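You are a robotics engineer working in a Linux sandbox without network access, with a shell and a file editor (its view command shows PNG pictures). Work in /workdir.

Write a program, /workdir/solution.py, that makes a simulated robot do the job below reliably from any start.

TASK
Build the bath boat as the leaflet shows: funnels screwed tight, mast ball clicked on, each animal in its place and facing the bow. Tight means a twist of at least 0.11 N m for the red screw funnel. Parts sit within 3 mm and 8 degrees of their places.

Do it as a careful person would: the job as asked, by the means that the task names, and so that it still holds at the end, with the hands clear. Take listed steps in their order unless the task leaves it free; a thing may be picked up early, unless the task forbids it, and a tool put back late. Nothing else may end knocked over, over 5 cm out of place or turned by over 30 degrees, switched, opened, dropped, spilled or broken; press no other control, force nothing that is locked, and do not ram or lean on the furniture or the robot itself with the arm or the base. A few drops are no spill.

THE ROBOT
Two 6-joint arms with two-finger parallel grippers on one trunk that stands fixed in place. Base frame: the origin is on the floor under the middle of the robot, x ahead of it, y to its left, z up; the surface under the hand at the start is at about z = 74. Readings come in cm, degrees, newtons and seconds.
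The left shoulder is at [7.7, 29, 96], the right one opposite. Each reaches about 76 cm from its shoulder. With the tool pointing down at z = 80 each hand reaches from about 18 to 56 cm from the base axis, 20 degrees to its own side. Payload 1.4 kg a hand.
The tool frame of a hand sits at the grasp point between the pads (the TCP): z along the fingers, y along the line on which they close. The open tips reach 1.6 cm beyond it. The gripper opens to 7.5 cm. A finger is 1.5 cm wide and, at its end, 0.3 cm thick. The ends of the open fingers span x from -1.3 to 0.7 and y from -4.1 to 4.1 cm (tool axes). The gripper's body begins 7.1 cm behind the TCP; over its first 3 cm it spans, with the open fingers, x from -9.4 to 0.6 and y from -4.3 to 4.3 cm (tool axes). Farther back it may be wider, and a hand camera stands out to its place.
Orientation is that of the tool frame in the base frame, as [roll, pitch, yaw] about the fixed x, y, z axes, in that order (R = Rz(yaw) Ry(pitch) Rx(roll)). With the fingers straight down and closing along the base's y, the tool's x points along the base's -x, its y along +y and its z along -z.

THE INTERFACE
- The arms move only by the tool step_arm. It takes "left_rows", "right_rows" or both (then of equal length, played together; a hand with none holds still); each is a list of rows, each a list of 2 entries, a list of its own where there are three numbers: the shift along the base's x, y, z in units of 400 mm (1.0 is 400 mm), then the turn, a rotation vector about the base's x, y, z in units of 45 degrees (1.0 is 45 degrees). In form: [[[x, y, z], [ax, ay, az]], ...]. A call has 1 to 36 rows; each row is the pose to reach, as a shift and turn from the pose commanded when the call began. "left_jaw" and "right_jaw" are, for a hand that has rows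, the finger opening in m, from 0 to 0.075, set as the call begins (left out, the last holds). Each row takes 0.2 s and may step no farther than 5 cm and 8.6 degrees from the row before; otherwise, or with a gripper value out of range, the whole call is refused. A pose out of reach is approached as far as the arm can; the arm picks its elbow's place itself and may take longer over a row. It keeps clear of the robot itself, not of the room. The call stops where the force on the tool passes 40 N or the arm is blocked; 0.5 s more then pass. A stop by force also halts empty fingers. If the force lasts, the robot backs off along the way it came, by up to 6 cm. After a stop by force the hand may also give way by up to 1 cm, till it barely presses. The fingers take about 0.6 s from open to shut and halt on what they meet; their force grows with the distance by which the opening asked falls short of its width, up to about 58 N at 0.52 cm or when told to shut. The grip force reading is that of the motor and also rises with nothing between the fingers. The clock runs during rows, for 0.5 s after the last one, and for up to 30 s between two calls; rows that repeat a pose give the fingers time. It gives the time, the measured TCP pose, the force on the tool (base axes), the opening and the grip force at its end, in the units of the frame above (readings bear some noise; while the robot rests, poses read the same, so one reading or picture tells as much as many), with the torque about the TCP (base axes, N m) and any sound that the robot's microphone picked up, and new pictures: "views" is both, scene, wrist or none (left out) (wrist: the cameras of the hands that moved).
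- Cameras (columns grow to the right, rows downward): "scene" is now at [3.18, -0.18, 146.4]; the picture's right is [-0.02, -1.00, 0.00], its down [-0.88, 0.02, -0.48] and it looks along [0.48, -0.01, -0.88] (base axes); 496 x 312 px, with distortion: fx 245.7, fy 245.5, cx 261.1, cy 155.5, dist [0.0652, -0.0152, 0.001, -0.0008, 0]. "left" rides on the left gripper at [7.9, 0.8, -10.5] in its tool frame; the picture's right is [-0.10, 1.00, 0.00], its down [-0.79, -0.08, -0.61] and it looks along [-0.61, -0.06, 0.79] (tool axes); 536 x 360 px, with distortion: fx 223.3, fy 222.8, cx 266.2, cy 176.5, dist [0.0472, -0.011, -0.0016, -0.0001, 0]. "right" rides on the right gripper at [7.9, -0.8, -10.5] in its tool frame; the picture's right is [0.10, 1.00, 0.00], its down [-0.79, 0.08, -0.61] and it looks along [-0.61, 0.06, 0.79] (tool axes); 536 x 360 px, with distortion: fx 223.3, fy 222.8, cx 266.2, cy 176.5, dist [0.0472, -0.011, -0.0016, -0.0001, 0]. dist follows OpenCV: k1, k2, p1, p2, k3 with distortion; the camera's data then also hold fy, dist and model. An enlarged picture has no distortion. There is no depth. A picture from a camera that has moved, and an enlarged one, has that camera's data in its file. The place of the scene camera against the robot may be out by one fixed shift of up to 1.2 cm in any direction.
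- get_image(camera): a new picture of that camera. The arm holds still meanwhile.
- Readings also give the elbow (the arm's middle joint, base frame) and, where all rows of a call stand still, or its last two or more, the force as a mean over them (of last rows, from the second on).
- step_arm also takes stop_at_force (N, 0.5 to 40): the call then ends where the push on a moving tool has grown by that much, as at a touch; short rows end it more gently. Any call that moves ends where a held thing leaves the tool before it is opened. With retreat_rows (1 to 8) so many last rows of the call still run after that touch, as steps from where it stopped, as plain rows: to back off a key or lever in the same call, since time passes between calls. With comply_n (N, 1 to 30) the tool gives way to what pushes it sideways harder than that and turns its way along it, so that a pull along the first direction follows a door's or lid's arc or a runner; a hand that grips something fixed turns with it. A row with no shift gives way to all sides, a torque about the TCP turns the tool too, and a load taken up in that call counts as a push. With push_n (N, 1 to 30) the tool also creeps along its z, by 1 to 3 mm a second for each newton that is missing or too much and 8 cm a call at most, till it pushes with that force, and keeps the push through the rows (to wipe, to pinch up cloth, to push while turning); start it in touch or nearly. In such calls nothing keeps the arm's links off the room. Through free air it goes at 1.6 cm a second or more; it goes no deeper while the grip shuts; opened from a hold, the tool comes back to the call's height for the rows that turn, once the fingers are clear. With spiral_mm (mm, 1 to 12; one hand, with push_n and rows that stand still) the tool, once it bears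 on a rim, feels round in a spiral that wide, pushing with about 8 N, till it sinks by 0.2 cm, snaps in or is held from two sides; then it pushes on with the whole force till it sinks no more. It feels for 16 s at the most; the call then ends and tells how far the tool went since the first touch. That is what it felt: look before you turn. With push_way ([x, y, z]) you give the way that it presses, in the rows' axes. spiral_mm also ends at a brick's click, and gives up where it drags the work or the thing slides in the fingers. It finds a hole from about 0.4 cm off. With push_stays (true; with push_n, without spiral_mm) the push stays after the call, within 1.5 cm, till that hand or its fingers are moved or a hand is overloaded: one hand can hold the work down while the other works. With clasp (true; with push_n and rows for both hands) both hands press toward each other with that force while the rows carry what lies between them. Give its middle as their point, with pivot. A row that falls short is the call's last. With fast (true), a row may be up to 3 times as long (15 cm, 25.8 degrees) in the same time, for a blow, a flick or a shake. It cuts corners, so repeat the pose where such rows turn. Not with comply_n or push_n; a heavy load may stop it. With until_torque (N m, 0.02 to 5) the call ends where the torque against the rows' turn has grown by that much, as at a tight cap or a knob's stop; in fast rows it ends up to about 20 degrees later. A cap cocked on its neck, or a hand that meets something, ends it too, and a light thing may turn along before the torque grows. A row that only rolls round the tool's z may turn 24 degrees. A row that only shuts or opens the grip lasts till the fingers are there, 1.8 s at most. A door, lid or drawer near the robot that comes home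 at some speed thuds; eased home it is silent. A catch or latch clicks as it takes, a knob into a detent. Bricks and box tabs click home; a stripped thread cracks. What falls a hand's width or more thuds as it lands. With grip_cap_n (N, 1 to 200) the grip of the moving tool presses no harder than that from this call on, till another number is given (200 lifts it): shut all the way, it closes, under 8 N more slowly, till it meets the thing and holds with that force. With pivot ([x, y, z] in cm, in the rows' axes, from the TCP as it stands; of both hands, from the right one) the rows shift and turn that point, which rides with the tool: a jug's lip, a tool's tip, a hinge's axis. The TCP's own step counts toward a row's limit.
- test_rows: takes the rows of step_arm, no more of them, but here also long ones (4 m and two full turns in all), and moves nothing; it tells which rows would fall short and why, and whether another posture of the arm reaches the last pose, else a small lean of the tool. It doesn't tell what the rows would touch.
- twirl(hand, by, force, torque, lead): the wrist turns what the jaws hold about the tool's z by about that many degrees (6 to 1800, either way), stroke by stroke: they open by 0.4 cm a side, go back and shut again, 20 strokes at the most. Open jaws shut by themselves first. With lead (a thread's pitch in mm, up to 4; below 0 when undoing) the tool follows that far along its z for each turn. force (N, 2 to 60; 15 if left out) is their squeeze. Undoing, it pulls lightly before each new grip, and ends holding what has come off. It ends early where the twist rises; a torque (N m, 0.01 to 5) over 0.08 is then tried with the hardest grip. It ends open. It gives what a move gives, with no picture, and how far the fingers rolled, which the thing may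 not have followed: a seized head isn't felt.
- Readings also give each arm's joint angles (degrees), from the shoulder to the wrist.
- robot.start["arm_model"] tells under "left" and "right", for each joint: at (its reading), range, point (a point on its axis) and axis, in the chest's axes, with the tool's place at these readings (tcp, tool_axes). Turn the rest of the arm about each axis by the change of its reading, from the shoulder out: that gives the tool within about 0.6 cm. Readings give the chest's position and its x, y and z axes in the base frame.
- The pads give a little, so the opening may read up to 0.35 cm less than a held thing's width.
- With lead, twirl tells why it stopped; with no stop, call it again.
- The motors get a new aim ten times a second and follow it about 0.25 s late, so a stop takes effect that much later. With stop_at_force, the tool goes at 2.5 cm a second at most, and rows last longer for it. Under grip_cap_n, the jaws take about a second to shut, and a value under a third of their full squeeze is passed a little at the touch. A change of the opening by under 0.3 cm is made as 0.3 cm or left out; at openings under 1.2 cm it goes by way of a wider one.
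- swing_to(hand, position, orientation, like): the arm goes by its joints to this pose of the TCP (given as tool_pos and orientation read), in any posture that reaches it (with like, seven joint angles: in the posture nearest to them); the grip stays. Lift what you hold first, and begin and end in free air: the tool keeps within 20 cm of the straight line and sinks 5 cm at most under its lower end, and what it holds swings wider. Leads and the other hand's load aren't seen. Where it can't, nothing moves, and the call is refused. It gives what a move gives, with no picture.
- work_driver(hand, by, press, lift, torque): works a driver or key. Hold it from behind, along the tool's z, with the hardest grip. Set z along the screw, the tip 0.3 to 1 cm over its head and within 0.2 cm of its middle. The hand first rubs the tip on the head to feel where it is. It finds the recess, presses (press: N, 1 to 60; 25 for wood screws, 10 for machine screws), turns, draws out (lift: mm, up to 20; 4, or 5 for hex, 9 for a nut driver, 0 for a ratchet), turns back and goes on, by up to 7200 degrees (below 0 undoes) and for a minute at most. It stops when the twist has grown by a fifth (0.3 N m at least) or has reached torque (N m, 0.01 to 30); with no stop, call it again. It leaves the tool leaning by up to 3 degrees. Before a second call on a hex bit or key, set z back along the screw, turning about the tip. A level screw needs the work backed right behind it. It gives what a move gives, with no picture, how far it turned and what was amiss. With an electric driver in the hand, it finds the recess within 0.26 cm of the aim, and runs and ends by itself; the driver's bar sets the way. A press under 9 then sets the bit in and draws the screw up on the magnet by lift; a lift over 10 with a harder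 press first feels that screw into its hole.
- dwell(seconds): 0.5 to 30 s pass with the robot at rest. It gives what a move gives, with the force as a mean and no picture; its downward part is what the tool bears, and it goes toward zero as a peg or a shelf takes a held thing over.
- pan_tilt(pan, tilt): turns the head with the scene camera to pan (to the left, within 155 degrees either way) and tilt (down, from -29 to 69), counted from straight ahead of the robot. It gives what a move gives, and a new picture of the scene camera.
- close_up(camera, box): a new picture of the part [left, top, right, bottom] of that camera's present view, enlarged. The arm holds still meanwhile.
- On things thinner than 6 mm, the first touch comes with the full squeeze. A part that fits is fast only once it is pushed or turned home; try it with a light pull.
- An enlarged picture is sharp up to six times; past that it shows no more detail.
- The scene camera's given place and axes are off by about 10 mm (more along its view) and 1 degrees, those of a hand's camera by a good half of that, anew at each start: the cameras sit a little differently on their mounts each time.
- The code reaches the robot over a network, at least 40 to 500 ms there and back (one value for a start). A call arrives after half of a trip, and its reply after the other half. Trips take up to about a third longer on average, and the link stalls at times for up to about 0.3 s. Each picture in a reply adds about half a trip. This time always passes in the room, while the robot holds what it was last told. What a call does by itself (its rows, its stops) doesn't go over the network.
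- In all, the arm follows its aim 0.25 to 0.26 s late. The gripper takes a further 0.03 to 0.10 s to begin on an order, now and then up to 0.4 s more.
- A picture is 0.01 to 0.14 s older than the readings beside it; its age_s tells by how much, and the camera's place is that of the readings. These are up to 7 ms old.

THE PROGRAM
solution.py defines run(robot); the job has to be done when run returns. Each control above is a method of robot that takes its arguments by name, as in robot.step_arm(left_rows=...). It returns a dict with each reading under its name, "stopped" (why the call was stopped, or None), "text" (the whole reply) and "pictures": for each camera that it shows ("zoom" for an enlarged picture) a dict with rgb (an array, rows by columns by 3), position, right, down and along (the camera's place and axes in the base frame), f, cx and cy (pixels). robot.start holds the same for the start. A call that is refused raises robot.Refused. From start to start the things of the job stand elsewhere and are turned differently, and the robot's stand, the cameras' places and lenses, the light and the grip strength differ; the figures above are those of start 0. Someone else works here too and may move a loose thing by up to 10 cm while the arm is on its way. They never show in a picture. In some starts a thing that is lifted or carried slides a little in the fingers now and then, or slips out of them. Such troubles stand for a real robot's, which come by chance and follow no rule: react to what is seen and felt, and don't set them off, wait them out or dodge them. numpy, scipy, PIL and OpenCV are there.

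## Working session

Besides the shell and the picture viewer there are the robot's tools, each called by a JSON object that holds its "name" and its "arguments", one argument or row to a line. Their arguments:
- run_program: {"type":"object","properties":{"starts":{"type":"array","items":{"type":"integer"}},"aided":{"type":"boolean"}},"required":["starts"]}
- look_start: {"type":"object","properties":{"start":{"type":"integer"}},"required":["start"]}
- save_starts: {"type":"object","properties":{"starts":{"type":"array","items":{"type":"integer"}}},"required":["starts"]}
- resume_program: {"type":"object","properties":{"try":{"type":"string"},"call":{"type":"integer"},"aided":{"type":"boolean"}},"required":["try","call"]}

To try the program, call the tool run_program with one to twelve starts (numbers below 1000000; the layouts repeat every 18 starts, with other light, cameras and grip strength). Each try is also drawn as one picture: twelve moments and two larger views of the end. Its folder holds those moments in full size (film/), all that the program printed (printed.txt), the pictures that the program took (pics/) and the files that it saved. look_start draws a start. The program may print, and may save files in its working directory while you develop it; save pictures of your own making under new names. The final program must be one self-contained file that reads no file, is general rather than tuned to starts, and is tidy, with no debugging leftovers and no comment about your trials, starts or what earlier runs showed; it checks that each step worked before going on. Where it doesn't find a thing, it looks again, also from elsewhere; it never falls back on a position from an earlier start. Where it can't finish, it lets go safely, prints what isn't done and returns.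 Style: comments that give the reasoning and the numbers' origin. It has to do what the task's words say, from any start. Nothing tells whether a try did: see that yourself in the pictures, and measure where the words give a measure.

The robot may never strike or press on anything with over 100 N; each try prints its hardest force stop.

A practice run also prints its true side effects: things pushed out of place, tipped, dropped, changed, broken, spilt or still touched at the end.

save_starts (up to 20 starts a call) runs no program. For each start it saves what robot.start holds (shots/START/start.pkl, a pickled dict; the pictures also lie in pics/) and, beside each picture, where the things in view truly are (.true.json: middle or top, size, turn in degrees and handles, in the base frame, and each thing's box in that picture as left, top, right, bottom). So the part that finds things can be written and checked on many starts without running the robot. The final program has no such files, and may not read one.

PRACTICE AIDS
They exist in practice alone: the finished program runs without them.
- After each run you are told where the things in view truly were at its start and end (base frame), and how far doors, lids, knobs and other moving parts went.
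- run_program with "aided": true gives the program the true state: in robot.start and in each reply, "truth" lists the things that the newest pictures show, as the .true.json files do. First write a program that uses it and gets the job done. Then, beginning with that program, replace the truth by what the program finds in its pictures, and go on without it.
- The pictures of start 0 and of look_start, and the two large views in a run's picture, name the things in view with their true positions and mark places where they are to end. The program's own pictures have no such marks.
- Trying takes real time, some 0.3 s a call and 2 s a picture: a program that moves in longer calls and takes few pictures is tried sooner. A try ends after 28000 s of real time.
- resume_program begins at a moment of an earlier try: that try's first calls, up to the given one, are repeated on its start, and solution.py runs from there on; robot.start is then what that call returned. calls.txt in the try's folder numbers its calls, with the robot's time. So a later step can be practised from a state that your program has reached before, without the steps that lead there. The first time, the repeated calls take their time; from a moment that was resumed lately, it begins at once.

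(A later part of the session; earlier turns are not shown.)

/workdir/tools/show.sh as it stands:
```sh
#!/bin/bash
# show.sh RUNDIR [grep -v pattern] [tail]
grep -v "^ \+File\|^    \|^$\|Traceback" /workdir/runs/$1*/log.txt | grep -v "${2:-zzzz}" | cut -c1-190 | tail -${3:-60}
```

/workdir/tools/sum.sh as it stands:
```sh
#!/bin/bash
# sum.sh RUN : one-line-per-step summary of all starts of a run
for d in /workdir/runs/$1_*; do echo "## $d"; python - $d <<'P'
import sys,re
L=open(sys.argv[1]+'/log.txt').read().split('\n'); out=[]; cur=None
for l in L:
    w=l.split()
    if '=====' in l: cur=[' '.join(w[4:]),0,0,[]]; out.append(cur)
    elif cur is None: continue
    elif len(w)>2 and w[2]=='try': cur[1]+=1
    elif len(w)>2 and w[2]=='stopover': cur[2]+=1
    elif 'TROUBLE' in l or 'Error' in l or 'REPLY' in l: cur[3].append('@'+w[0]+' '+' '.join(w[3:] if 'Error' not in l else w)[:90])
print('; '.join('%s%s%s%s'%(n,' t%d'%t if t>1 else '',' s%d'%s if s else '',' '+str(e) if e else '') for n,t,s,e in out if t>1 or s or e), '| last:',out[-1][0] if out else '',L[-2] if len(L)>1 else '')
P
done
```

```bash
cd /workdir; cat src/40_vision.py; cat src/dev.py
```

```text
# --------------------------------------------------------------------------
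# Fitting shapes to pictures
# --------------------------------------------------------------------------

def spread(shift=0.0, turn=0.0):
    """Covariance of a pose from standard deviations (cm, degrees), one or three of each."""
    sd = np.concatenate([np.broadcast_to(shift, 3), np.radians(np.broadcast_to(turn, 3))])
    return np.diag(np.maximum(sd, 1e-5) ** 2)


class Frame:
    """A pose relative to a parent; a thing is a frame that has a shape."""

    def __init__(self, local, parent=None, shape=None):
        self.local, self.parent, self.shape = local.copy(), parent, shape

    @property
    def T(self):
        return self.local if self.parent is None else self.parent.T @ self.local

    def lineage(self):
        return [self] + ([] if self.parent is None else self.parent.lineage())


def colour_features(rgb):
    """Log brightness and two chroma axes (red-green, yellow-blue) that ignore the lighting."""
    r, g, b = rgb[..., 0], rgb[..., 1], rgb[..., 2]
    grey = (r + g + b) / 3 + 8
    return np.stack([0.6 * np.log(grey), (r - g) / grey * 0.71, (r + g - 2 * b) / grey * 0.41], -1)


PAINT_FEATURES = colour_features(np.array(list(PAINTS.values()), np.float32))


def paint_match(features, paint):
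    """0 to 1: how well the chroma suits the paint. Gloss and shade change the saturation
    much more than the hue, so the saturation is judged more loosely."""
    wanted = PAINT_FEATURES[paint][..., 1:]
    strength = np.linalg.norm(wanted, axis=-1)
    way = unit(wanted)
    along = features[..., 1] * way[..., 0] + features[..., 2] * way[..., 1]
    across = features[..., 1] * way[..., 1] - features[..., 2] * way[..., 0]
    off = np.where(strength < 0.01, np.hypot(features[..., 1], features[..., 2]), across)
    loose = np.where(paint == PAINT['stripes'], 0.6, 0.07 + 0.33 * strength)
    return np.exp(-0.5 * (((along - strength) / loose) ** 2 + (off / (0.07 + 0.08 * strength)) ** 2))


class Picture:
    """An undistorted, colour-balanced picture whose camera rides on a frame."""

    def __init__(self, data, frame, balance):
        rgb = data['rgb'].astype(np.float32)
        self.f, self.centre = float(data['f']), np.array([data['cx'], data['cy']], float)
        if data.get('dist') is not None:
            ideal = np.array([[self.f, 0, data['cx']], [0, self.f, data['cy']], [0, 0, 1]])
            real = ideal.copy()
            real[1, 1] = data.get('fy', self.f)
            maps = cv2.initUndistortRectifyMap(real, np.array(data['dist'], float), None, ideal,
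                                               rgb.shape[1::-1], cv2.CV_32FC1)
            rgb = cv2.remap(rgb, *maps, cv2.INTER_CUBIC, borderMode=cv2.BORDER_REPLICATE)
        self.rgb = cv2.GaussianBlur(np.clip(rgb, 0, 255) * balance.astype(np.float32), (0, 0), 0.7)
        self.size = np.array(rgb.shape[1::-1])
        self.frame = frame

    def pixels(self, points):
        """Pixels of points given in the camera's axes."""
        return points[..., :2] / np.maximum(points[..., 2:], 0.5) * self.f + self.centre

    def project(self, points):
        return self.pixels(apply(inverse(self.frame.T), points))

    def on_plane(self, pixel, z):
        T = self.frame.T
        pixel = np.asarray(pixel, float)
        way = np.concatenate([(pixel - self.centre) / self.f, np.ones(pixel.shape[:-1] + (1,))], -1) @ T[:3, :3].T
        return T[:3, 3] + way * (z - T[2, 3]) / np.minimum(way[..., 2:], -1e-3)

    def colours(self, pixels):
        pixels = pixels.astype(np.float32)
        return cv2.remap(self.rgb, pixels[..., 0], pixels[..., 1], cv2.INTER_LINEAR,
                         borderMode=cv2.BORDER_REPLICATE)


def camera_pose(data):
    u, _, v = np.linalg.svd(np.column_stack([data['right'], data['down'], data['along']]))
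    return pose(data['position'], u @ v)


def colour_balance(rgb):
    """Channel gains that make the many nearly grey pixels (table, walls) truly grey."""
    pixels = rgb[::3, ::3].reshape(-1, 3).astype(float)
    pixels = pixels[(pixels.mean(1) > 50) & (np.ptp(pixels, axis=1) < 0.3 * pixels.mean(1))]
    return 1 / np.median(pixels / pixels.mean(1, keepdims=True), 0) if len(pixels) else np.ones(3)


def cast(picture, things, pixels):
    """All the front faces that cover these pixels: pixel index, depth, paint, thing index."""
    view = inverse(picture.frame.T)
    hits = [(np.zeros(0, int), np.zeros(0), np.zeros(0, int), np.zeros(0, int))]
    low, high = pixels.min(0), pixels.max(0)
    for number, thing in enumerate(things):
        V = apply(view @ thing.T, thing.shape.vertices)
        P = picture.pixels(V)
        if np.any(P.min(0) > high) or np.any(P.max(0) < low):
            continue
        corners, depth = P[thing.shape.triangles], V[thing.shape.triangles, 2]
        u, v = corners[:, 1] - corners[:, 0], corners[:, 2] - corners[:, 0]
        area = u[:, 0] * v[:, 1] - u[:, 1] * v[:, 0]
        a, b = corners.min(1), corners.max(1)
        front = np.flatnonzero((area < -1e-6) & (depth.min(1) > 1) & (a < high).all(1) & (b > low).all(1))
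        near = np.flatnonzero((pixels > P.min(0)).all(1) & (pixels < P.max(0)).all(1))
        x, y = pixels[near, :1], pixels[near, 1:]
        i, k = np.nonzero((x >= a[front, 0]) & (x <= b[front, 0]) & (y >= a[front, 1]) & (y <= b[front, 1]))
        i, k = near[i], front[k]
        d = pixels[i] - corners[k, 0]
        s = (d[:, 0] * v[k, 1] - d[:, 1] * v[k, 0]) / area[k]
        t = (u[k, 0] * d[:, 1] - u[k, 1] * d[:, 0]) / area[k]
        inside = (s >= 0) & (t >= 0) & (s + t <= 1)
        i, k, s, t = i[inside], k[inside], s[inside], t[inside]
        z = 1 / ((1 - s - t) / depth[k, 0] + s / depth[k, 1] + t / depth[k, 2])
        hits.append((i, z, thing.shape.face_paint[k], np.full(len(i), number)))
    return [np.concatenate(column) for column in zip(*hits)]


def nearest_paint(count, index, depth, paint):
    result = np.full(count, PAINT['table'])
    order = np.argsort(-depth)
    result[index[order]] = paint[order]
    return result


class Outline:
    """Points on the visible edges of one thing in one picture, and where they were found."""

    def __init__(self, picture, thing, scenery, most=260):
        self.picture, self.thing = picture, thing
        shape, T = thing.shape, inverse(picture.frame.T) @ thing.T
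        ends = apply(T, shape.vertices)[shape.edges]
        facing = np.einsum('efk,ek->ef', shape.normals @ T[:3, :3].T, unit(ends[:, 0]))
        front = facing < 0
        crease = shape.sharp & (facing.max(1) < -0.12)
        border = (front[:, 0] != front[:, 1]) | (shape.sharp & front.any(1) & (facing.min(1) < -0.12) & ~crease
                                                 & (np.ptp(facing, axis=1) > 1e-6))
        P = picture.pixels(ends)
        chosen = np.flatnonzero((crease | border) & (ends[:, :, 2].min(1) > 1)
                                & (P.max(1) > 0).all(1) & (P.min(1) < picture.size).all(1))
        spans = np.linalg.norm(P[chosen, 1] - P[chosen, 0], axis=1)
        total = np.concatenate([[0], np.cumsum(spans)])
        stations = np.arange(1.5, total[-1], max(3.0, total[-1] / (8 * most)))
        k = np.searchsorted(total, stations) - 1
        edge, share = chosen[k], (stations - total[k]) / spans[k]
        points = ends[edge, 0] + share[:, None] * (ends[edge, 1] - ends[edge, 0])
        pixels = picture.pixels(points)
        keep = np.flatnonzero((pixels > 4).all(1) & (pixels < picture.size - 5).all(1))
        keep = keep[np.linspace(0, len(keep) - 1, min(len(keep), 2 * most)).astype(int)]
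        edge, share, points, pixels = edge[keep], share[keep], points[keep], pixels[keep]
        way = unit(P[edge, 1] - P[edge, 0])
        # The normal points from the better-seen face (inside) to what lies beyond the edge.
        first = facing[edge, 0] <= facing[edge, 1]
        normal = np.column_stack([-way[:, 1], way[:, 0]]) * np.where(first, 1, -1)[:, None]
        inside = shape.paints[edge, np.where(first, 0, 1)]
        outside = shape.paints[edge, np.where(first, 1, 0)]
        n = len(edge)
        hidden = np.zeros(n, bool)
        if n:
            probes = np.vstack([pixels + 0.3 * normal, pixels + 2.5 * normal, pixels - 2.5 * normal])
            i, z, paint, owner = cast(picture, scenery, probes)
            own = owner == scenery.index(thing)
            margin = np.where(own, 0.06, 0.1) + np.where(i < n, 1.5, 9) * z / picture.f
            hidden[i[(z < points[i % n, 2] - margin) & ((i < n) | ~own)] % n] = True
            beyond = (i >= n) & (i < 2 * n)
            outside = np.where(crease[edge], outside, nearest_paint(n, i[beyond] - n, z[beyond], paint[beyond]))
        keep = ~hidden & (inside != PAINT['any'])
        self.edge, self.share, self.normal = edge[keep], share[keep], normal[keep]
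        self.inside, self.outside = inside[keep], outside[keep]
        self.points = apply(inverse(T), points[keep])
        self.faint, self.border = self.inside == self.outside, ~crease[self.edge]
        self.round = ~shape.sharp[self.edge]
        self.found, self.weight = pixels[keep], np.zeros(keep.sum())
        self.scale = picture.f / np.median(points[keep, 2]) if keep.any() else 1.0   # pixels a cm
        self.reach = 3

    def search(self, distance):
        """Look that far (cm) along each normal for the step that best suits the paints on its two sides."""
        reach = self.reach = int(np.clip(distance * self.scale, 3, 36))
        pixels = self.picture.project(apply(self.thing.T, self.points))
        t = np.arange(-reach - 3, reach + 4, dtype=float)
        line = pixels[:, None] + t[None, :, None] * self.normal[:, None]
        beside = self.normal[:, None, ::-1] * (1, -1)
        rgb = sum(self.picture.colours(line + k * beside) for k in (-1, 0, 1)) / 3
        features = colour_features(rgb)
        step = features[:, 2:-4] - features[:, 4:-2]
        size = np.linalg.norm(step, axis=2)
        expected = (PAINT_FEATURES[self.inside] - PAINT_FEATURES[self.outside]) * (0.5, 1, 1)
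        agreement = np.einsum('ntk,nk->nt', step, unit(expected))
        striped = (self.inside == PAINT['stripes']) | (self.outside == PAINT['stripes'])
        agreement[striped] = np.maximum(agreement[striped], 0.5 * size[striped])
        score = np.where(self.faint[:, None], size, np.maximum(agreement, 0) + 0.15 * size)
        score = score / (score + np.where(self.faint, 0.04, 0.1)[:, None])
        # Steel takes on the colours around it, and so does the rim of a glossy, round part.
        deeper = colour_features(self.picture.colours(line[:, 3:-3] - 0.25 * self.scale * self.normal[:, None]))
        mirror = np.where((self.inside == PAINT['steel'])[:, None], 0.7,
                          0.4 * self.round[:, None] * paint_match(deeper, self.inside[:, None]))
        score *= 0.08 + np.maximum(paint_match(features[:, :-6], self.inside[:, None]), mirror)
        score *= 0.35 + 0.65 * paint_match(features[:, 6:], self.outside[:, None])
        score *= np.exp(-0.5 * (t[3:-3] / (1.2 * reach)) ** 2)
        # The edge itself is at the nearest peak of the plain gradient: chroma would bias it.
        gradient = np.linalg.norm(rgb[:, 2:] - rgb[:, :-2], axis=2)
        rows = np.arange(len(pixels))
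        best = score.argmax(1)
        quality = score[rows, best]
        k = best + 1 + np.stack([gradient[rows, best + j] for j in (1, 2, 3)]).argmax(0)
        a, b, c = gradient[rows, k - 1], gradient[rows, k], gradient[rows, k + 1]
        offset = t[k + 1] + np.clip(0.5 * (a - c) / np.minimum(a - 2 * b + c, -1e-6), -0.6, 0.6)
        self.found = pixels + offset[:, None] * self.normal
        self.weight = np.clip((quality - 0.12) / 0.35, 0, 1) * ((b >= a) & (b >= c))
        self.weight *= np.where(self.faint, 0.5 if reach <= 5 else 0.1, 1.0)

    def residuals(self):
        """Pixels from each point to its edge, the points, and how a shift of them tells on it."""
        world = apply(self.thing.T, self.points)
        C = self.picture.frame.T
        X = apply(inverse(C), world)
        r = np.sum((self.found - self.picture.pixels(X)) * self.normal, 1)
        slope = np.column_stack([self.normal, -np.sum(self.normal * X[:, :2], 1) / X[:, 2]])
        return r, world, slope * (self.picture.f / X[:, 2:]) @ C[:3, :3].T

    def tolerance(self):
        """Pixels by which a true edge may be off: noise, and 0.15 mm of error in the shape."""
        return math.hypot(0.45, 0.015 * self.scale)


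class Fit:
    """Moves frames till the things' edges lie on those of the pictures."""

    def __init__(self, doubts, views, reaches, most=260):
        """doubts: the frames that may move, each with its covariance in its parent's axes.
        views: rows of (pictures, things, other things that may hide them).
        reaches: how far (cm) edges are looked for in each round."""
        pairs = [(picture, thing, list(dict.fromkeys([*things, *others])))
                 for pictures, things, others in views for picture in pictures for thing in things]
        self.doubts, self.free = doubts, list(doubts)
        self.prior = [frame.local for frame in self.free]
        for reach in reaches:
            self.outlines = [Outline(*pair, most) for pair in pairs]
            self.outlines = [outline for outline in self.outlines if len(outline.points) > 3]
            pairs = [pair for pair in pairs if any(pair[:2] == (o.picture, o.thing) for o in self.outlines)]
            for repeat in range(2):
                for outline in self.outlines:
                    outline.search(reach)
                for share in (1.0, 0.5, 0.3)[repeat:]:
                    self._step(share)

    def undo(self):
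        for frame, prior in zip(self.free, self.prior):
            frame.local = prior

    def equations(self, outline, width):
        r, world, slope = outline.residuals()
        sigma = outline.tolerance()
        weight = outline.weight / (1 + (r / max(width * 0.6, 1.3 * sigma)) ** 2) ** 2
        # Errors along an outline are shared, so it counts as 40 independent points at most.
        weight *= min(1.0, 40 / len(r)) / sigma ** 2
        J = np.zeros((len(r), 6 * len(self.free)))
        of_thing, of_camera = outline.thing.lineage(), outline.picture.frame.lineage()
        for n, frame in enumerate(self.free):
            sign = (frame in of_thing) - (frame in of_camera)
            if sign:
                axes = np.eye(3) if frame.parent is None else frame.parent.T[:3, :3]
                J[:, 6 * n:6 * n + 3] = sign * slope @ axes
                J[:, 6 * n + 3:6 * n + 6] = sign * np.cross(world - frame.T[:3, 3], slope) @ axes
        return J, r, weight

    def prior_equations(self):
        H, g = np.zeros((6 * len(self.free),) * 2), np.zeros(6 * len(self.free))
        for n, (frame, prior) in enumerate(zip(self.free, self.prior)):
            block = slice(6 * n, 6 * n + 6)
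            H[block, block] = np.linalg.inv(self.doubts[frame])
            g[block] = H[block, block] @ difference(prior, frame.local)
        return H, g

    def _step(self, share):
        H, g = self.prior_equations()
        for outline in self.outlines:
            J, r, weight = self.equations(outline, share * outline.reach)
            # Blur or the model may make a whole outline too wide: that much is not read as depth.
            rim = weight * outline.border
            wider = J.T @ rim / (rim.sum() + (0.7 * outline.tolerance()) ** -2)
            H += J.T @ (J * weight[:, None]) - np.outer(wider, J.T @ rim)
            g += J.T @ (r * weight) - wider * (rim @ r)
        self.information = H
        for frame, d in zip(self.free, np.linalg.solve(H, g).reshape(-1, 6)):
            frame.local = nudged(frame.local, d)

    def doubt(self, frame):
        n = 6 * self.free.index(frame)
        return np.linalg.inv(self.information)[n:n + 6, n:n + 6]

    def support(self, thing):
        """The share of the thing's clear edges that were found in place, and their number."""
        good = count = 0.0
        for outline in self.outlines:
            if outline.thing is thing:
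                worth = np.where(outline.faint, 0.15, 1.0)
                close = np.abs(outline.residuals()[0]) < 2.5 * outline.tolerance()
                good += np.sum(worth * (close & (outline.weight > 0.2)))
                count += worth.sum()
        return good / max(count, 8.0), count


def seek(picture, thing, others, radius, yaws=(0,), grain=0.12):
    """Coarse search: slides the thing's outline over the picture, within radius (cm) of where
    it is thought to be and turned by each of the yaws. Gives (score, pose), the best first."""
    start = thing.local.copy()
    middle = thing.shape.vertices.mean(0)
    distance = length(apply(thing.T, middle) - picture.frame.T[:3, 3])
    step = max(1.0, grain * picture.f / distance)
    small = cv2.resize(picture.rgb, None, fx=1 / step, fy=1 / step, interpolation=cv2.INTER_AREA)
    n = int(radius * picture.f / distance / step) + 1
    features = np.pad(colour_features(small), ((n + 3, n + 3), (n + 3, n + 3), (0, 0)), mode='edge')
    matches, results = {}, []
    scenery = [thing] + [other for other in others if other is not thing]
    penalty = 1 - 0.1 * np.add.outer(*[np.linspace(-1, 1, 2 * n + 1, dtype=np.float32) ** 2] * 2)
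    for yaw in yaws:
        thing.local = start @ upright(0, 0, 0, yaw)
        outline = Outline(picture, thing, scenery, 45)
        clear = np.flatnonzero(~outline.faint)
        if len(clear) < 8:
            continue
        total = np.zeros((2 * n + 1, 2 * n + 1), np.float32)
        for k in clear:
            inside, outside = outline.inside[k], outline.outside[k]
            if (inside, outside) not in matches:
                way = unit((PAINT_FEATURES[inside] - PAINT_FEATURES[outside]) * (0.5, 1, 1))
                matches[inside, outside] = (paint_match(features, inside).astype(np.float32),
                                            (features @ way).astype(np.float32))
            match, contrast = matches[inside, outside]
            a, b = [np.s_[y:y + 2 * n + 1, x:x + 2 * n + 1] for x, y in
                    (np.rint((outline.found[k] + 0.5) / step + 2.5 + s * outline.normal[k]).astype(int)
                     for s in (-1.2, 1.2))]
            rise = np.maximum(contrast[a] - contrast[b], 0)
            total += match[a] * rise / (rise + 0.1)
        total *= penalty / len(clear)
        y, x = np.unravel_index(total.argmax(), total.shape)
        here = apply(thing.T, middle)
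        there = picture.on_plane(picture.project(here) + step * np.array([x - n, y - n]), here[2])
        results.append((float(total[y, x]), shifted(thing.T, there - here)))
    thing.local = start
    return sorted(results, key=lambda result: -result[0])


# ---- development hooks (not part of the final program) ----
import sys, os, pickle, json, time
sys.path.insert(0,'/workdir/tools')
np.set_printoptions(precision=2,suppress=True,linewidth=200)
DEV=json.load(open('/workdir/dev.json')) if os.path.exists('/workdir/dev.json') else {}
class Counted:
    def __init__(s,robot): s.robot=robot; s.start=robot.start; s.n=0; s.last=robot.start; s.t=0
    def __getattr__(s,name):
        if name.startswith('__'): raise AttributeError(name)
        f=getattr(s.robot,name)
        if not callable(f) or isinstance(f,type): return f
        def call(**k):
            r=f(**k); s.n+=1; s.t=r.get('t',s.t)
            if 'left_tool_pos' in r: s.last=r
            text=r.get('text','')
            for line in text.split('\n'):
                if any(w in line.lower() for w in('sound','heard','click','thud','crack','reach')): log('  REPLY',line[:200])
            if r.get('stopped'): log('  STOPPED',r['stopped'])
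            return r
        return call
ROBOT=[None]; LOG=[None]
def log(*a): print('%4d %4.0f'%(ROBOT[0].n,ROBOT[0].t),*a,file=LOG[0],flush=True)
def overlay(fit,name):
    ims=[]
    for pic in dict.fromkeys(o.picture for o in fit.outlines):
        im=(255*(np.clip(pic.rgb,0,255)/255)**.7).astype(np.uint8)
        for o in fit.outlines:
            if o.picture is not pic: continue
            px=pic.project(apply(o.thing.T,o.points)); ok=(abs(o.residuals()[0])<2.5*o.tolerance())&(o.weight>.2)
            for (u,v),k in zip(px+.5,ok): u,v=int(u),int(v); im[max(v-1,0):max(v+1,0),max(u-1,0):max(u+1,0)]=(0,255,0) if k else (255,0,255)
        ims.append(np.pad(im,((0,max(0,360-im.shape[0])),(0,0),(0,0))))
    os.makedirs('fits',exist_ok=True)
    if ims: cv2.imwrite('fits/%04d_%s.jpg'%(ROBOT[0].n,name.replace(' ','_')),np.hstack(ims)[...,::-1],[1,92])
def P(T): return '%s y%.1f l%.1f'%(T[:3,3],yaw_of(T),lean_of(T))
def D(d): return '%s %s'%(d[:3],np.degrees(d[3:]).round(1))
def trace(what,*a):
    if what=='survey':
        c,parts,plan=a; log('survey','; '.join('%s %.2f'%(p.name,m) for p in parts for m,n,T,_ in c if T is p.local and m<.7),'MISSING',[p.name for p in parts if not p.known])
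    elif what=='mount': arm,fit,m,s=a; log('mount',arm.side,D(difference(m.local,arm.nominal_mount)),'%.2f'%s); overlay(fit,'mount%.2f'%s)
    elif what=='landmark': arm,fit,l,s,c=a; s<.6 and c>100 and (log('landmark',arm.side,l.name,'%.2f %d'%(s,c)),overlay(fit,l.name))
    elif what=='share': (a[1]<.6*a[2] or a[1]<.3) and log('share',a[0].name,'%.2f was %.2f'%a[1:])
    elif what=='adjust': a[0].misses=a[1]
    elif what=='head': b,fit,T=a; log('adjust',np.array(b.misses).round(1),*[x.errors*([57.3]*8+[1]*3+[57.3]*2) for x in b.arms]); log('head',D(difference(b.head.frame.T,T)),'%.2f %.2f'%(fit.support(b.deck)[0],fit.support(b.hull)[0])); overlay(fit,'head'); check(b)
    else:
        out=[]
        for x in a:
            if isinstance(x,Fit): overlay(x,what)
            elif isinstance(x,Part): out.append(x.name)
            elif isinstance(x,Arm): out.append(x.side)
            elif isinstance(x,np.ndarray) and x.shape==(4,4): out.append(P(x))
            elif isinstance(x,np.ndarray) and x.shape==(6,) and abs(x[3:]).max()<.6 and not (x==x.round(1)).all(): out.append(D(x))
            elif isinstance(x,(float,np.floating)): out.append('%.2f'%x)
            else: out.append(str(x))
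        log(what,*out)
def check(b):
    n=int(os.getcwd().split('start')[-1].split('_')[0])
    if n>17: return
    NAMES={'blue boat hull':'hull','steel ballast bar':'ballast','red paddle wheel':'wheel','cream boat deck':'deck','white boat cabin':'cabin','green cabin roof':'roof','brown boat mast':'mast','striped lifebuoy':'buoy','yellow pennant':'pennant','red screw funnel':'funnel','red mast ball':'ball'}
    OFFS={'hull':-2.25,'pennant':-1.35,'fox head':.5,'giraffe head':.4,'lion head':.15}; out=[]
    for t in json.load(open(f'/workdir/shots/{n}/pics/000_scene.true.json'))['things']:
        k=NAMES.get(t['name'],t['name']); T=upright(*t['centre'][:2],74,t['yaw'])@pose((-OFFS.get(k,0),0,0))
        e=sorted([p.T[:2,3]-T[:2,3] for p in b.parts if p.name==k and p.known],key=length)
        if e: out.append('%s %s'%(k,(e[0]*10).round().astype(int)))
    log('check mm',' '.join(out))
def checkpoint(B,step):
    fr=lambda f:None if f is None else ('part',B.parts.index(f)) if f in B.parts else ('hand',[a.hand for a in B.arms].index(f))
    st=dict(step=step,n=ROBOT[0].n,start=B.start0,head=B.head_data,headT=B.head.frame.local,
      B={k:v for k,v in B.__dict__.items() if isinstance(v,(np.ndarray,float,int,np.floating)) or k=='first_seen'},
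      arms=[{**{k:v for k,v in a.__dict__.items() if isinstance(v,(np.ndarray,float,np.floating,bool))},'camera':a.camera.local,'held':fr(a.held)} for a in B.arms],
      parts=[{**{k:v for k,v in p.__dict__.items() if k not in('kind','shape','parent')},'parent':fr(p.parent)} for p in B.parts])
    pickle.dump(st,open('ck%02d.pkl'%step,'wb')); log('CHECKPOINT',step,'call',ROBOT[0].n)
def restore(robot):
    r=robot.robot
    if r.start['t']<0.5:
        B=Builder(robot); B.start0=dict(r.start); orig=robot.robot.pan_tilt
        class Tap:
            def __getattr__(s,n):
                if n!='pan_tilt': return getattr(r,n)
                def f(**k): x=orig(**k); B.head_data=x['pictures']['scene']; return x
                return f
        robot.robot=Tap(); return B,0
    st=pickle.load(open('/workdir/'+DEV['resume'],'rb')); robot.start=st['start']; robot.n=st['n']; B=Builder(robot); B.start0=st['start']; B.head_data=st['head']
    fr=lambda f:None if f is None else B.parts[f[1]] if f[0]=='part' else B.arms[f[1]].hand
    B.__dict__.update(st['B']); B.head=Eye(robot,'scene',Frame(st['headT']),st['head'])
    for a,s in zip(B.arms,st['arms']): a.camera.local=s.pop('camera'); a.held=fr(s.pop('held')); a.__dict__.update(s); a.update_frames()
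    for p,s in zip(B.parts,st['parts']): p.parent=fr(s.pop('parent')); p.__dict__.update(s)
    return B,st['step']
_run=run
def run(robot):
    ROBOT[0]=Counted(robot); LOG[0]=open('log.txt','w'); t=time.time()
    try: _run(ROBOT[0])
    except Exception:
        import traceback; log(traceback.format_exc()); print(traceback.format_exc().strip().split("\n")[-1][:150])
    log('end, real %.0f s'%(time.time()-t))
```

```bash
cd /workdir; tools/sum.sh 023; for s in 4 7; do echo "#### $s"; grep -v "stroke\|landmark\|adjust\|mount\|share" runs/023_start$s/log.txt | grep -v "^ \+File\|^    \|^$\|Traceback" | cut -c1-200 | sed -n '1,60p' | grep -A22 "===== 1" ; done
```

```text
## /workdir/runs/023_start13
wheel ["@177 the wheel isn't where it was put", "@183 the wheel isn't to be seen", "@187 the wheel isn't to be seen", "@191 the wheel isn't to be seen"] | last: wheel  191  279 end, real 195 s
## /workdir/runs/023_start2
wheel s1; ballast ['@210 the left arm stopped short (stopped in row 36 (left hand): the held thing left the tool; t', '@230 the ballast is out of reach', '@232 the ballast is out of reach', '@234 the ballast is out of reach'] | last: ballast  234  324 end, real 247 s
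## /workdir/runs/023_start4
hull ['@102 the fingers missed the deck', "@127 the hull isn't where it was put", "@139 the hull isn't where it was", "@150 the hull isn't where it was"] | last: hull  150  230 end, real 146 s
## /workdir/runs/023_start7
hull ['@110 the right arm stopped short (stopped in row 7 (right hand): the held thing left the tool; ', '@125 the fingers missed the deck', "@150 the hull isn't where it was put", "@162 the hull isn't where it was"] | last: hull  162  237 end, real 153 s
## /workdir/runs/023_start9
hull ['@107 heard: thud, thud', '@107 the right arm stopped short (stopped in row 22 (right hand): the held thing left the tool;', '@113 the deck is out of reach', '@115 the deck is out of reach', '@117 the deck is out of reach'] | last: hull  117  153 end, real 106 s
#### 4
  94  119 ===== 1 hull
  98  127 refind deck 0.87 [-0.04  0.16 -0.  ] [-0. -0.  0.]
 102  135 grip deck right 0.04 tilt 0.01 miss [ 0.43  0.06 -0.54] width 3.70 0.00 [ 52.  64.  43.  69.  -2. -38.]
 102  135 TROUBLE the fingers missed the deck
 108  154 refind hull 0.79 [ 0.12 -0.01  0.  ] [ 0. -0.  0.]
 112  162 grip hull left 4.57 tilt 50.01 miss [-0.92 -0.04 -0.59] width 1.00 0.90 [-19.  65.  36.  29.  21.  15.]
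 115  164 load hull 0.70
 120  176 load hull 0.76
 127  184 confirm hull [-0.75  0.08 -0.  ] 0.00 -0.99 0.08
 127  184 TROUBLE the hull isn't where it was put
 134  198 survey hull 0.42 MISSING []
 134  198 survey  MISSING []
 139  209 refind hull 0.12 [-0.54 -0.45  0.  ] [-0.  -0.  -0.8]
 139  209 TROUBLE the hull isn't where it was
 145  218 survey hull 0.43 MISSING []
 145  218 survey  MISSING []
 150  230 refind hull 0.25 [-0.61 -0.56  0.  ] [ 0.  -0.  -0.6]
 150  230 TROUBLE the hull isn't where it was
<run_path>.Trouble: the hull isn't where it was
 150  230 end, real 146 s
#### 7
 101  124 ===== 1 hull
 105  133 refind deck 0.89 [0.01 0.03 0.  ] [-0.  -0.  -0.1]
 109  140 grip deck right 0.05 tilt 0.01 miss [-0.02 -0.04 -0.01] width 3.70 3.63 [ 52.  65.  39.  75.   0. -41.]
 110  143   STOPPED stopped in row 7 (right hand): the held thing left the tool; the commanded pose is now the measured one
 110  143 TROUBLE the right arm stopped short (stopped in row 7 (right hand): the held thing left the tool; the commanded pose is now the measured one)
 116  151 survey  MISSING ['funnel']
 117  151 survey funnel 0.70 MISSING []
 121  160 refind deck 0.90 [-0.    0.01  0.  ] [-0.  -0.   0.1]
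 125  168 grip deck right 0.05 tilt 0.01 miss [ 0.19  0.07 -0.57] width 3.70 0.00 [ 52.  63.  43.  73.   0. -41.]
 125  168 TROUBLE the fingers missed the deck
 132  187 refind hull 0.70 [ 0.13 -0.16 -0.  ] [0. 0. 0.]
 136  196 grip hull left 0.69 tilt 19.99 miss [-0.2   0.03 -0.26] width 1.00 0.93 [-25.  62.  32.  70.   1.   1.]
 139  197 load hull 0.89
 143  204 slid? hull 0.68 [ 0.   -0.01 -0.02] [ 0.   0.1 -0. ]
 143  204 slid? hull 0.70 [ 0.   -0.01 -0.01] [ 0.   0.1 -0. ]
 143  204 slid? hull 0.35 [0.49 0.02 0.2 ] [0.6 3.3 0.8]
 143  204 slid? hull 0.42 [-0.51 -0.04  0.57] [-0.2 -5.1  1.7]
 143  204 load hull 0.68
 150  212 confirm hull [-0.02  0.04  0.  ] 0.01 1.29 0.15
 150  212 TROUBLE the hull isn't where it was put
 157  226 survey hull 0.51 MISSING []
 157  226 survey  MISSING []
 162  237 refind hull 0.16 [-0.98  0.06  0.  ] [ 0. -0. -2.]
```

View /workdir/start0/pics/000_scene.png

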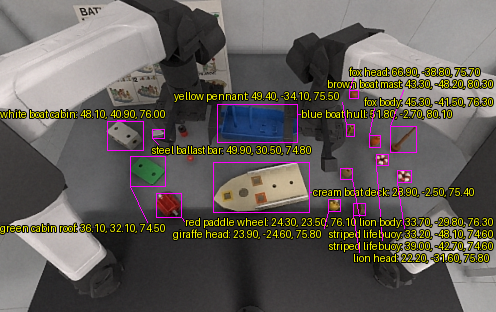

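```bash
cd /workdir; for s in 022_start4 022_start9 022_start2 023_start9 023_start13; do echo "#### $s"; grep -v "stroke\|landmark\|adjust\|mount\|share" runs/$s/log.txt | grep -v "^ \+File\|^    \|^$\|Traceback" | cut -c1-170 | grep "deck" | head -14 ; done; echo; tools/show.sh 023_start2 "stroke\|mount" 40
```

```text
#### 022_start4
  95  117 check mm hull [-10   3] ballast [-12   2] wheel [-10   2] deck [-10   2] cabin [-11   3] roof [-12   2] mast [-8  1] buoy [-8  0] buoy [-8  1] pennant [-7  2] g
  99  126 refind deck 0.84 [-0.16  0.12 -0.  ] [ 0.   0.  -0.1]
 103  133 grip deck right 0.03 tilt 0.00 miss [-0.18 -0.08 -0.23] width 0.45 0.43 [ 58.  56.  54.  64.  -2. -31.]
 106  134 load deck 0.84
 135  197 slid? deck 0.90 [-0.52 -0.6  -0.74] [ 16.5 -17.2   0.4]
 135  197 slid? deck 0.40 [-0.52 -0.55 -0.39] [ 11.1 -12.5   0.2]
 135  197 slid? deck 0.91 [-0.52 -0.6  -0.73] [ 16.6 -17.2   0.5]
 135  197 slid? deck 0.91 [-0.52 -0.6  -0.73] [ 16.5 -17.2   0.5]
 135  197 load deck 0.90
 146  214 refind deck 0.49 [-0.04 -0.68  0.  ] [ 0.  -0.   0.1]
 146  214 TROUBLE the deck isn't where it was
 155  226 refind deck 0.54 [-0.05 -0.68  0.  ] [ 0. -0.  0.]
 155  226 TROUBLE the deck isn't where it was
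 164  239 refind deck 0.45 [-0.05 -0.67  0.  ] [ 0.  -0.   0.1]
#### 022_start9
   7    7 survey hull 0.50; deck 0.50 MISSING ['wheel', 'ballast', 'cabin', 'roof', 'funnel', 'mast', 'buoy', 'pennant', 'ball', 'fox body', 'fox head', 'lion body', 'lio
  96  120 check mm hull [18 -1] ballast [19  0] wheel [18 -2] deck [18  0] cabin [19 -1] roof [19  0] mast [16 -2] buoy [15  0] buoy [17 -1] pennant [16 -1] giraffe body 
 100  129 refind deck 0.87 [0.09 0.1  0.  ] [-0.  -0.   0.1]
 104  137 grip deck right 0.10 tilt 0.01 miss [-0.01 -0.02  0.08] width 0.45 0.43 [ 38.  32. 102.  50.  -0. -56.]
 107  139 load deck 0.90
 135  193 load deck 0.88
 142  200 confirm deck [ 0.1  -0.14 -0.  ] 0.01 -0.04 0.93
 215  304 ===== 4 deck
 219  312 refind deck 0.92 [ 0.07  0.03 -0.  ] [-0.  0.  0.]
 223  320 grip deck right 0.17 tilt 0.02 miss [-0.02 -0.    0.02] width 0.45 0.43 [ 23.  59.  50.  75.  -0. -54.]
 226  322 load deck 0.91
 231  328 slid? deck 0.71 [0.01 0.01 0.02] [-0.3 -0.   0. ]
 231  328 slid? deck 0.72 [0.   0.01 0.02] [-0.2 -0.1  0. ]
 231  328 slid? deck 0.23 [ 0.47 -0.02  0.01] [-0.  12.3 -0.2]
#### 022_start2
  97  124 check mm hull [-5  2] ballast [-7  2] deck [-5  3] cabin [-7  2] roof [-6  2] mast [-4  2] buoy [-4  2] buoy [-5  3] pennant [-4  2] giraffe body [-4  2] giraff
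 101  135 refind deck 0.83 [0.01 0.08 0.  ] [-0. -0.  0.]
 105  142 grip deck right 0.07 tilt 0.01 miss [ 0.07 -0.11 -0.13] width 0.45 0.44 [ 52.  36.  94.  49.  -1. -46.]
 108  144 load deck 0.84
 137  206 load deck 0.85
 144  213 confirm deck [0.2  0.05 0.  ] 0.02 -0.37 0.87
 237  336 ===== 4 deck
 242  351 refind deck 0.87 [-0.02 -0.04 -0.  ] [-0.   0.  -0.1]
 246  358 grip deck right 0.13 tilt 0.03 miss [-0.1  -0.04 -0.15] width 0.45 0.44 [ 36.  62.  45.  72.  -1. -54.]
 249  360 load deck 0.84
 254  367 slid? deck 0.71 [0.   0.01 0.02] [-0.2 -0.   0. ]
 254  367 slid? deck 0.70 [0.   0.01 0.02] [-0.1 -0.   0. ]
 254  367 slid? deck 0.22 [ 0.47 -0.01 -0.05] [-0.1 11.9 -0.4]
 254  367 slid? deck 0.34 [-0.1  -0.09  0.22] [ 3.8 -2.1  0.6]
#### 023_start9
   7    7 survey hull 0.47; deck 0.46 MISSING ['wheel', 'ballast', 'cabin', 'roof', 'funnel', 'mast', 'buoy', 'pennant', 'ball', 'fox body', 'fox head', 'lion body', 'lio
  95  120 check mm hull [18 -1] ballast [18  0] wheel [19 -1] deck [18  0] cabin [19 -1] roof [18  0] mast [16 -2] buoy [15  0] buoy [17 -1] pennant [17 -1] giraffe body 
  99  130 refind deck 0.89 [ 0.06  0.17 -0.  ] [-0. -0. -0.]
 103  138 grip deck right 0.12 tilt 0.01 miss [0.03 0.03 0.02] width 3.70 3.60 [ 31.  40.  91.  54.   0. -63.]
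 106  140 load deck 0.95
 113  153 survey deck 0.17 MISSING ['deck']
 113  153 survey  MISSING ['deck']
 113  153 TROUBLE the deck is out of reach
 115  153 survey  MISSING ['deck']
 115  153 survey  MISSING ['deck']
 115  153 TROUBLE the deck is out of reach
 117  153 survey  MISSING ['deck']
 117  153 survey  MISSING ['deck']
 117  153 TROUBLE the deck is out of reach
#### 023_start13
   7    8 survey hull 0.41; deck 0.68 MISSING ['wheel', 'ballast', 'cabin', 'roof', 'funnel', 'mast', 'buoy', 'pennant', 'ball', 'fox body', 'fox head', 'lion body', 'lio
  98  139 check mm hull [-4 -3] ballast [-2 -2] wheel [-2 -3] deck [-3 -1] cabin [-2 -4] roof [-2 -2] mast [-6 -2] buoy [-5 -3] buoy [-4 -2] pennant [-5 -2] giraffe body 
 102  148 refind deck 0.90 [-0.05  0.07 -0.  ] [-0. -0.  0.]
 106  157 grip deck right 0.02 tilt 0.01 miss [ 0.12  0.02 -0.02] width 3.70 3.60 [ 55.  54.  59.  60.  -2. -22.]
 109  159 load deck 0.95
 136  210 load deck 0.95
 140  221 load deck 0.96
 147  229 confirm deck [ 0.46  0.18 -0.  ] 0.03 0.30 0.94

 116  171 grip hull left 1.02 tilt 30.00 miss [-0.13  0.02 -0.24] width 1.00 0.92 [-37.  57.  43.  50.   0.  -4.]
 119  173 load hull 0.83
 123  180 load hull 0.81
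 130  189 confirm hull [ 0.07 -0.13  0.  ] 0.00 -0.07 0.86
 133  194 load deck 0.94
 137  205 load deck 0.93
 144  212 confirm deck [ 0.1  -0.15  0.  ] 0.02 -0.19 0.94
 144  212 CHECKPOINT 2 call 144
 144  212 ===== 2 wheel
 151  228 refind wheel 0.70 [0.15 0.24 0.  ] [ 0.  0. -1.]
 155  236 grip wheel left 7.42 tilt 30.00 miss [0.13 0.06 0.02] width 5.00 4.95 [ 4. 44. 78. 35. 22. 38.]
 158  238 load wheel 0.93
 158  238 stopover wheel [44.01 39.   74.  ] y15.0 l0.0 inf 3.45
 162  248 load wheel 0.82
 169  255 confirm wheel [ 0.33 -0.33  0.  ] 0.00 -0.30 0.83
 173  262 refind wheel 0.84 [-0.21 -0.18 -0.  ] [-0.   0.  -0.1]
 177  270 grip wheel left 3.45 tilt 0.01 miss [0.13 0.02 0.02] width 5.00 4.92 [13. 47. 69. 63.  1. -3.]
 180  272 load wheel 0.91
 185  279 load wheel 0.89
 185  279 measure wheel [ 0.02 -0.11  2.39] 0.39 0.32 ['0.86', '0.87'] drift [ 0.03 -0.06 -0.1 ] [-0.1 -0.1  0. ]
 189  282 load wheel 0.88
 189  282 measure wheel [0.09 0.11 2.4 ] 0.07 -0.24 ['0.87', '0.85'] drift [ 0.04 -0.05 -0.12] [-0.1 -0.   0. ]
 190  285 try wheel 0 [0.03 0.03 1.19] 0.24 -0.15 entry 1.72 aside [0. 0.] [0. 0.]
 191  286 down wheel [ 0.01 -0.02  0.7 ] 0.23 -0.05
 196  289 locate wheel [-16.86  -0.1    1.18] y0.0 l0.5 0.84 hull 0.87 [33.6  -4.03 74.  ] y-89.9 l0.0
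 196  289 confirm wheel [-0.04 -0.1   0.12] 0.53 0.00 0.84
 196  289 CHECKPOINT 3 call 196
 196  289 ===== 3 ballast
 202  297 refind ballast 0.99 [-0.06  0.03 -0.  ] [-0.  -0.  -0.7]
 206  305 grip ballast left 2.67 tilt 0.00 miss [ 0.1   0.01 -0.02] width 5.00 4.97 [-13.  21. 122.  37.   2.  -8.]
 209  307 load ballast 0.92
 210  316   STOPPED stopped in row 36 (left hand): the held thing left the tool; the commanded pose is now the measured one
 210  316 TROUBLE the left arm stopped short (stopped in row 36 (left hand): the held thing left the tool; the commanded pose is now the measured one)
 215  324 survey  MISSING ['ballast']
 228  324 survey ballast 0.45 MISSING []
 230  324 TROUBLE the ballast is out of reach
 232  324 TROUBLE the ballast is out of reach
 234  324 TROUBLE the ballast is out of reach
<run_path>.Trouble: the ballast is out of reach
 234  324 end, real 247 s
```

```bash
cd /workdir; ls runs/023_start2 runs/023_start2/film; cat runs/023_start2/calls.txt | sed -n '200,215p' | cut -c1-300; cat tools/v.py
```

```text
runs/023_start2:
calls.txt
ck01.pkl
ck02.pkl
ck03.pkl
film
film.png
fits
log.txt
pics
printed.txt
solution.py

runs/023_start2/film:
00_0s.png
01_13s.png
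02_37s.png
03_56s.png
04_79s.png
05_98s.png
06_126s.png
07_153s.png
08_194s.png
09_232s.png
10_287s.png
11_333s.png
200 295.1 s step_arm
201 297.3 s step_arm
202 297.4 s close_up
203 299.7 s step_arm
204 300.9 s step_arm
205 303.1 s step_arm
206 304.9 s step_arm
207 306.9 s step_arm
208 307.0 s get_image
209 307.2 s close_up
210 315.9 s step_arm
211 317.4 s step_arm
212 319.2 s step_arm
213 324.4 s step_arm
214 324.5 s close_up
215 324.7 s close_up
# v.py RUN name1 name2 ... : stack overlay pictures into pics/a.png
import cv2,numpy as np,glob,sys
d=glob.glob('/workdir/runs/%s*'%sys.argv[1])[0] if '/' not in sys.argv[1] else sys.argv[1]
ims=[cv2.imread(sorted(glob.glob(f'{d}/fits/*{n}*')+glob.glob(f'{d}/pics/{n}*.png')+glob.glob(f'{d}/film/{n}*.png'))[-1]) for n in sys.argv[2:]]
rows=[[]]
for i in ims:
    if sum(x.shape[1] for x in rows[-1])+i.shape[1]>1620: rows.append([])
    rows[-1].append(i)
rows=[np.hstack([np.pad(x,((0,max(y.shape[0] for y in r)-x.shape[0]),(0,0),(0,0))) for x in r]) for r in rows if r]
w=max(r.shape[1] for r in rows)
cv2.imwrite('/workdir/pics/a.png',np.vstack([np.pad(r,((0,0),(0,w-r.shape[1]),(0,0))) for r in rows]))
```

```bash
cd /workdir; ls runs/023_start2/pics | tail -8; ls runs/023_start2/fits | tail -5; python tools/v.py runs/023_start2 0209_load 11_333 213_ 214_; cat runs/023_start2/printed.txt | tail -5
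```

```text
267_zoom.json
267_zoom.png
268_zoom.json
268_zoom.png
269_zoom.json
269_zoom.png
270_zoom.json
270_zoom.png
0185_measure.jpg
0189_load.jpg
0189_measure.jpg
0196_locate.jpg
0209_load.jpg
<run_path>.Trouble: the ballast is out of reachTraceback (most recent call last):
  File "/workdir/tools/v.py", line 4, in <module>
    ims=[cv2.imread(sorted(glob.glob(f'{d}/fits/*{n}*')+glob.glob(f'{d}/pics/{n}*.png')+glob.glob(f'{d}/film/{n}*.png'))[-1]) for n in sys.argv[2:]]
                    ~~~~~~~~~~~~~~~~~~~~~~~~~~~~~~~~~~~~~~~~~~~~~~~~~~~~~~~~~~~~~~~~~~~~~~~~~~~~~~~~~~~~~~~~~~~~~~~~~~~~^^^^
IndexError: list index out of range
```

```bash
cd /workdir; python tools/v.py runs/023_start2 0209_load 11_333 267_ 270_; ls runs/023_start2/pics | tail -50 | grep png | tr '\n' ' '
```

```text
232_zoom.png 236_zoom.png 243_left.png 244_zoom.png 250_zoom.png 251_zoom.png 252_zoom.png 253_zoom.png 254_zoom.png 255_zoom.png 256_zoom.png 257_zoom.png 258_zoom.png 259_zoom.png 260_zoom.png 261_zoom.png 262_zoom.png 263_zoom.png 264_zoom.png 265_zoom.png 266_zoom.png 267_zoom.png 268_zoom.png 269_zoom.png 270_zoom.png 
```

View /workdir/pics/a.png

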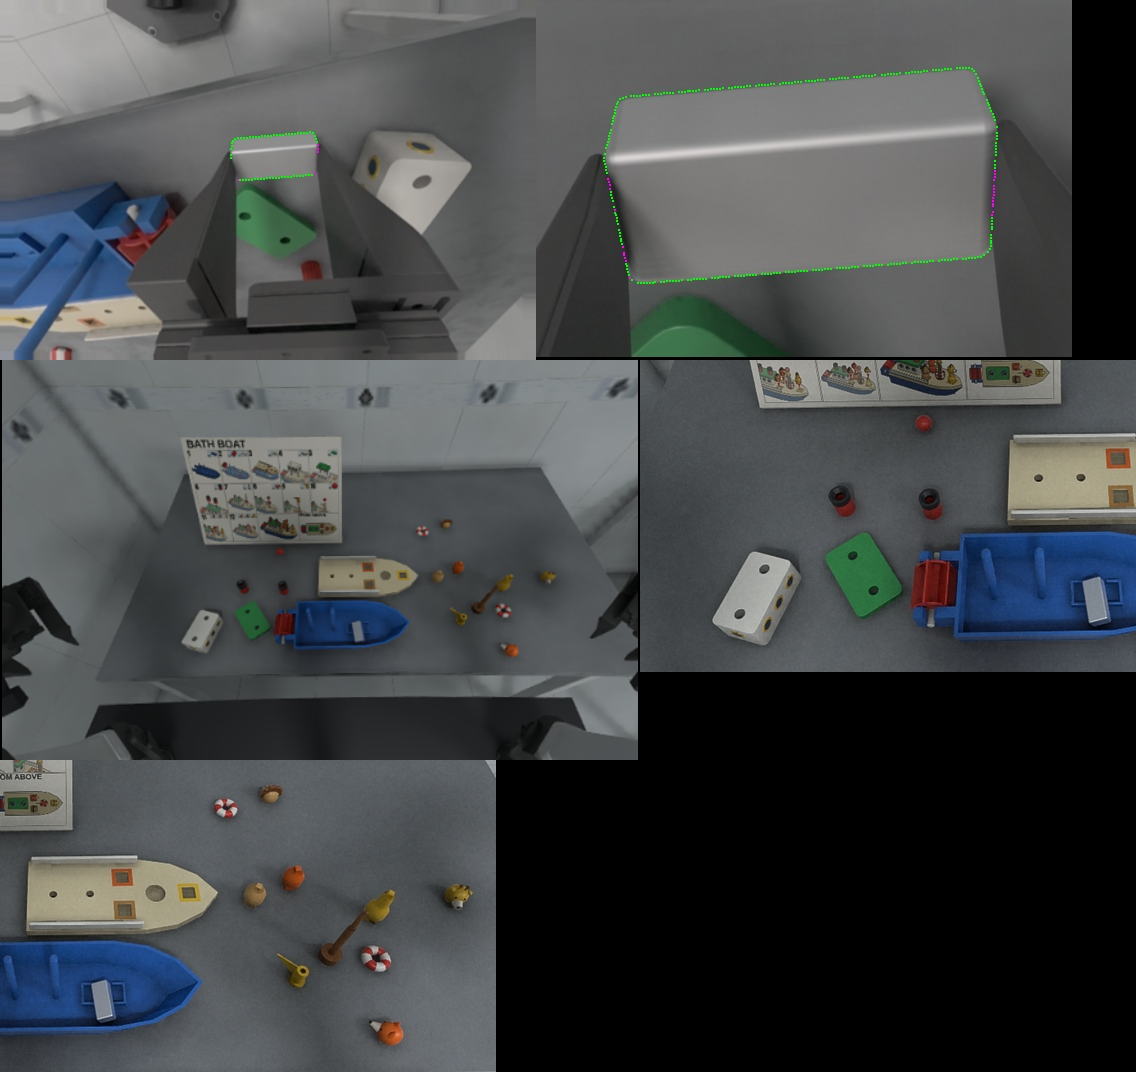

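```bash
cd /workdir; cat tools/t15.py; cat tools/build.py; cat tools/ed.py
```

```text
from lib import *
import lib
lib.trace=lambda *a:0
class R: pass
ORDER=['wheel','ballast','deck','cabin','roof','funnel','funnel','mast','buoy','buoy','pennant','ball']+[a+' body' for a in('giraffe','fox','lion')]+[a+' head' for a in('giraffe','fox','lion')]
for n in map(int,sys.argv[1:] or range(18)):
    R.start=pickle.load(open(f'shots/{n}/start.pkl','rb')); B=Planner(R); t0=time.time()
    if n==0: print({k:len(v.grips) for k,v in B.kinds.items()})
    for k,T in map(true_pose,truth(n)):
        p=next((p for p in B.parts if p.name==k and not p.known),None)
        if p: p.local=T; p.known=True
    for a in B.arms: a.q=a.target=a.linkage.backward(hand_pose((22,46*a.sign,98),45*a.sign,15)); a.update_frames()
    B.first_seen=[B.deck.T]; B.front=min(p.points()[:,0].min() for p in B.parts if p.known); site=B.building_site(); out=['site %s %.0f'%(site.T[:2,3].round(),yaw_of(site.T))]
    def tr(p,seat,arms):
        c,arm,*_=B.best_grip(p,seat,arms)
        if c>8:
            c2,stop=B.stopover(p,seat); out.append('%s %.0f stop %.0f'%(p.name,c,c2))
    c,arm,t,k=B.best_grip(B.deck,None,B.arms[1:]); arm.held=B.deck; B.deck.parent=arm.hand; B.deck.local=inverse(B.deck.kind.grips[k]); arm.opening=.4
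    B.deck.known=False; tr(B.hull,site,B.arms[:1]); B.hull.local=site.T; B.hull.done=True; B.deck.known=True
    c,stop=B.stopover(B.deck,B.seat(B.deck)); out.append('deck aside %.1f %s %.0f'%(c,stop.T[:2,3].round(),yaw_of(stop.T)) if stop else 'NO DECK PLACE'); arm.held=None; B.deck.parent=None; B.deck.local=stop.T
    for k in ORDER:
        p=next(p for p in B.parts if p.name==k and not p.done); seat=B.seat(p)
        if p.known: tr(p,seat,B.arms)
        p.local=seat.local; p.parent=seat.support; p.known=p.done=True
    print(n,'; '.join(out),'%.0fs'%(time.time()-t0))
import sys,glob
# usage: build.py [extra dev files...]; only= prefix list
parts=sorted(glob.glob('/workdir/src/[0-9][0-9]_*.py'))
args=sys.argv[1:]
if args and args[0].startswith('upto'): parts=[p for p in parts if int(p.split('/')[-1][:2])<=int(args[0][4:])]; args=args[1:]
open('/workdir/solution.py','w').write('\n\n\n'.join(open(p).read().strip('\n') for p in parts+args)+'\n')
def sub(f,a,b):
    f='/workdir/src/'+f; s=open(f).read(); assert s.count(a)>=1,(f,a); open(f,'w').write(s.replace(a,b))
def cut(f,a,b,new):
    f='/workdir/src/'+f; s=open(f).read(); i=s.index(a); k=s.index(b,i) if b else len(s); open(f,'w').write(s[:i]+new+s[k:])
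```

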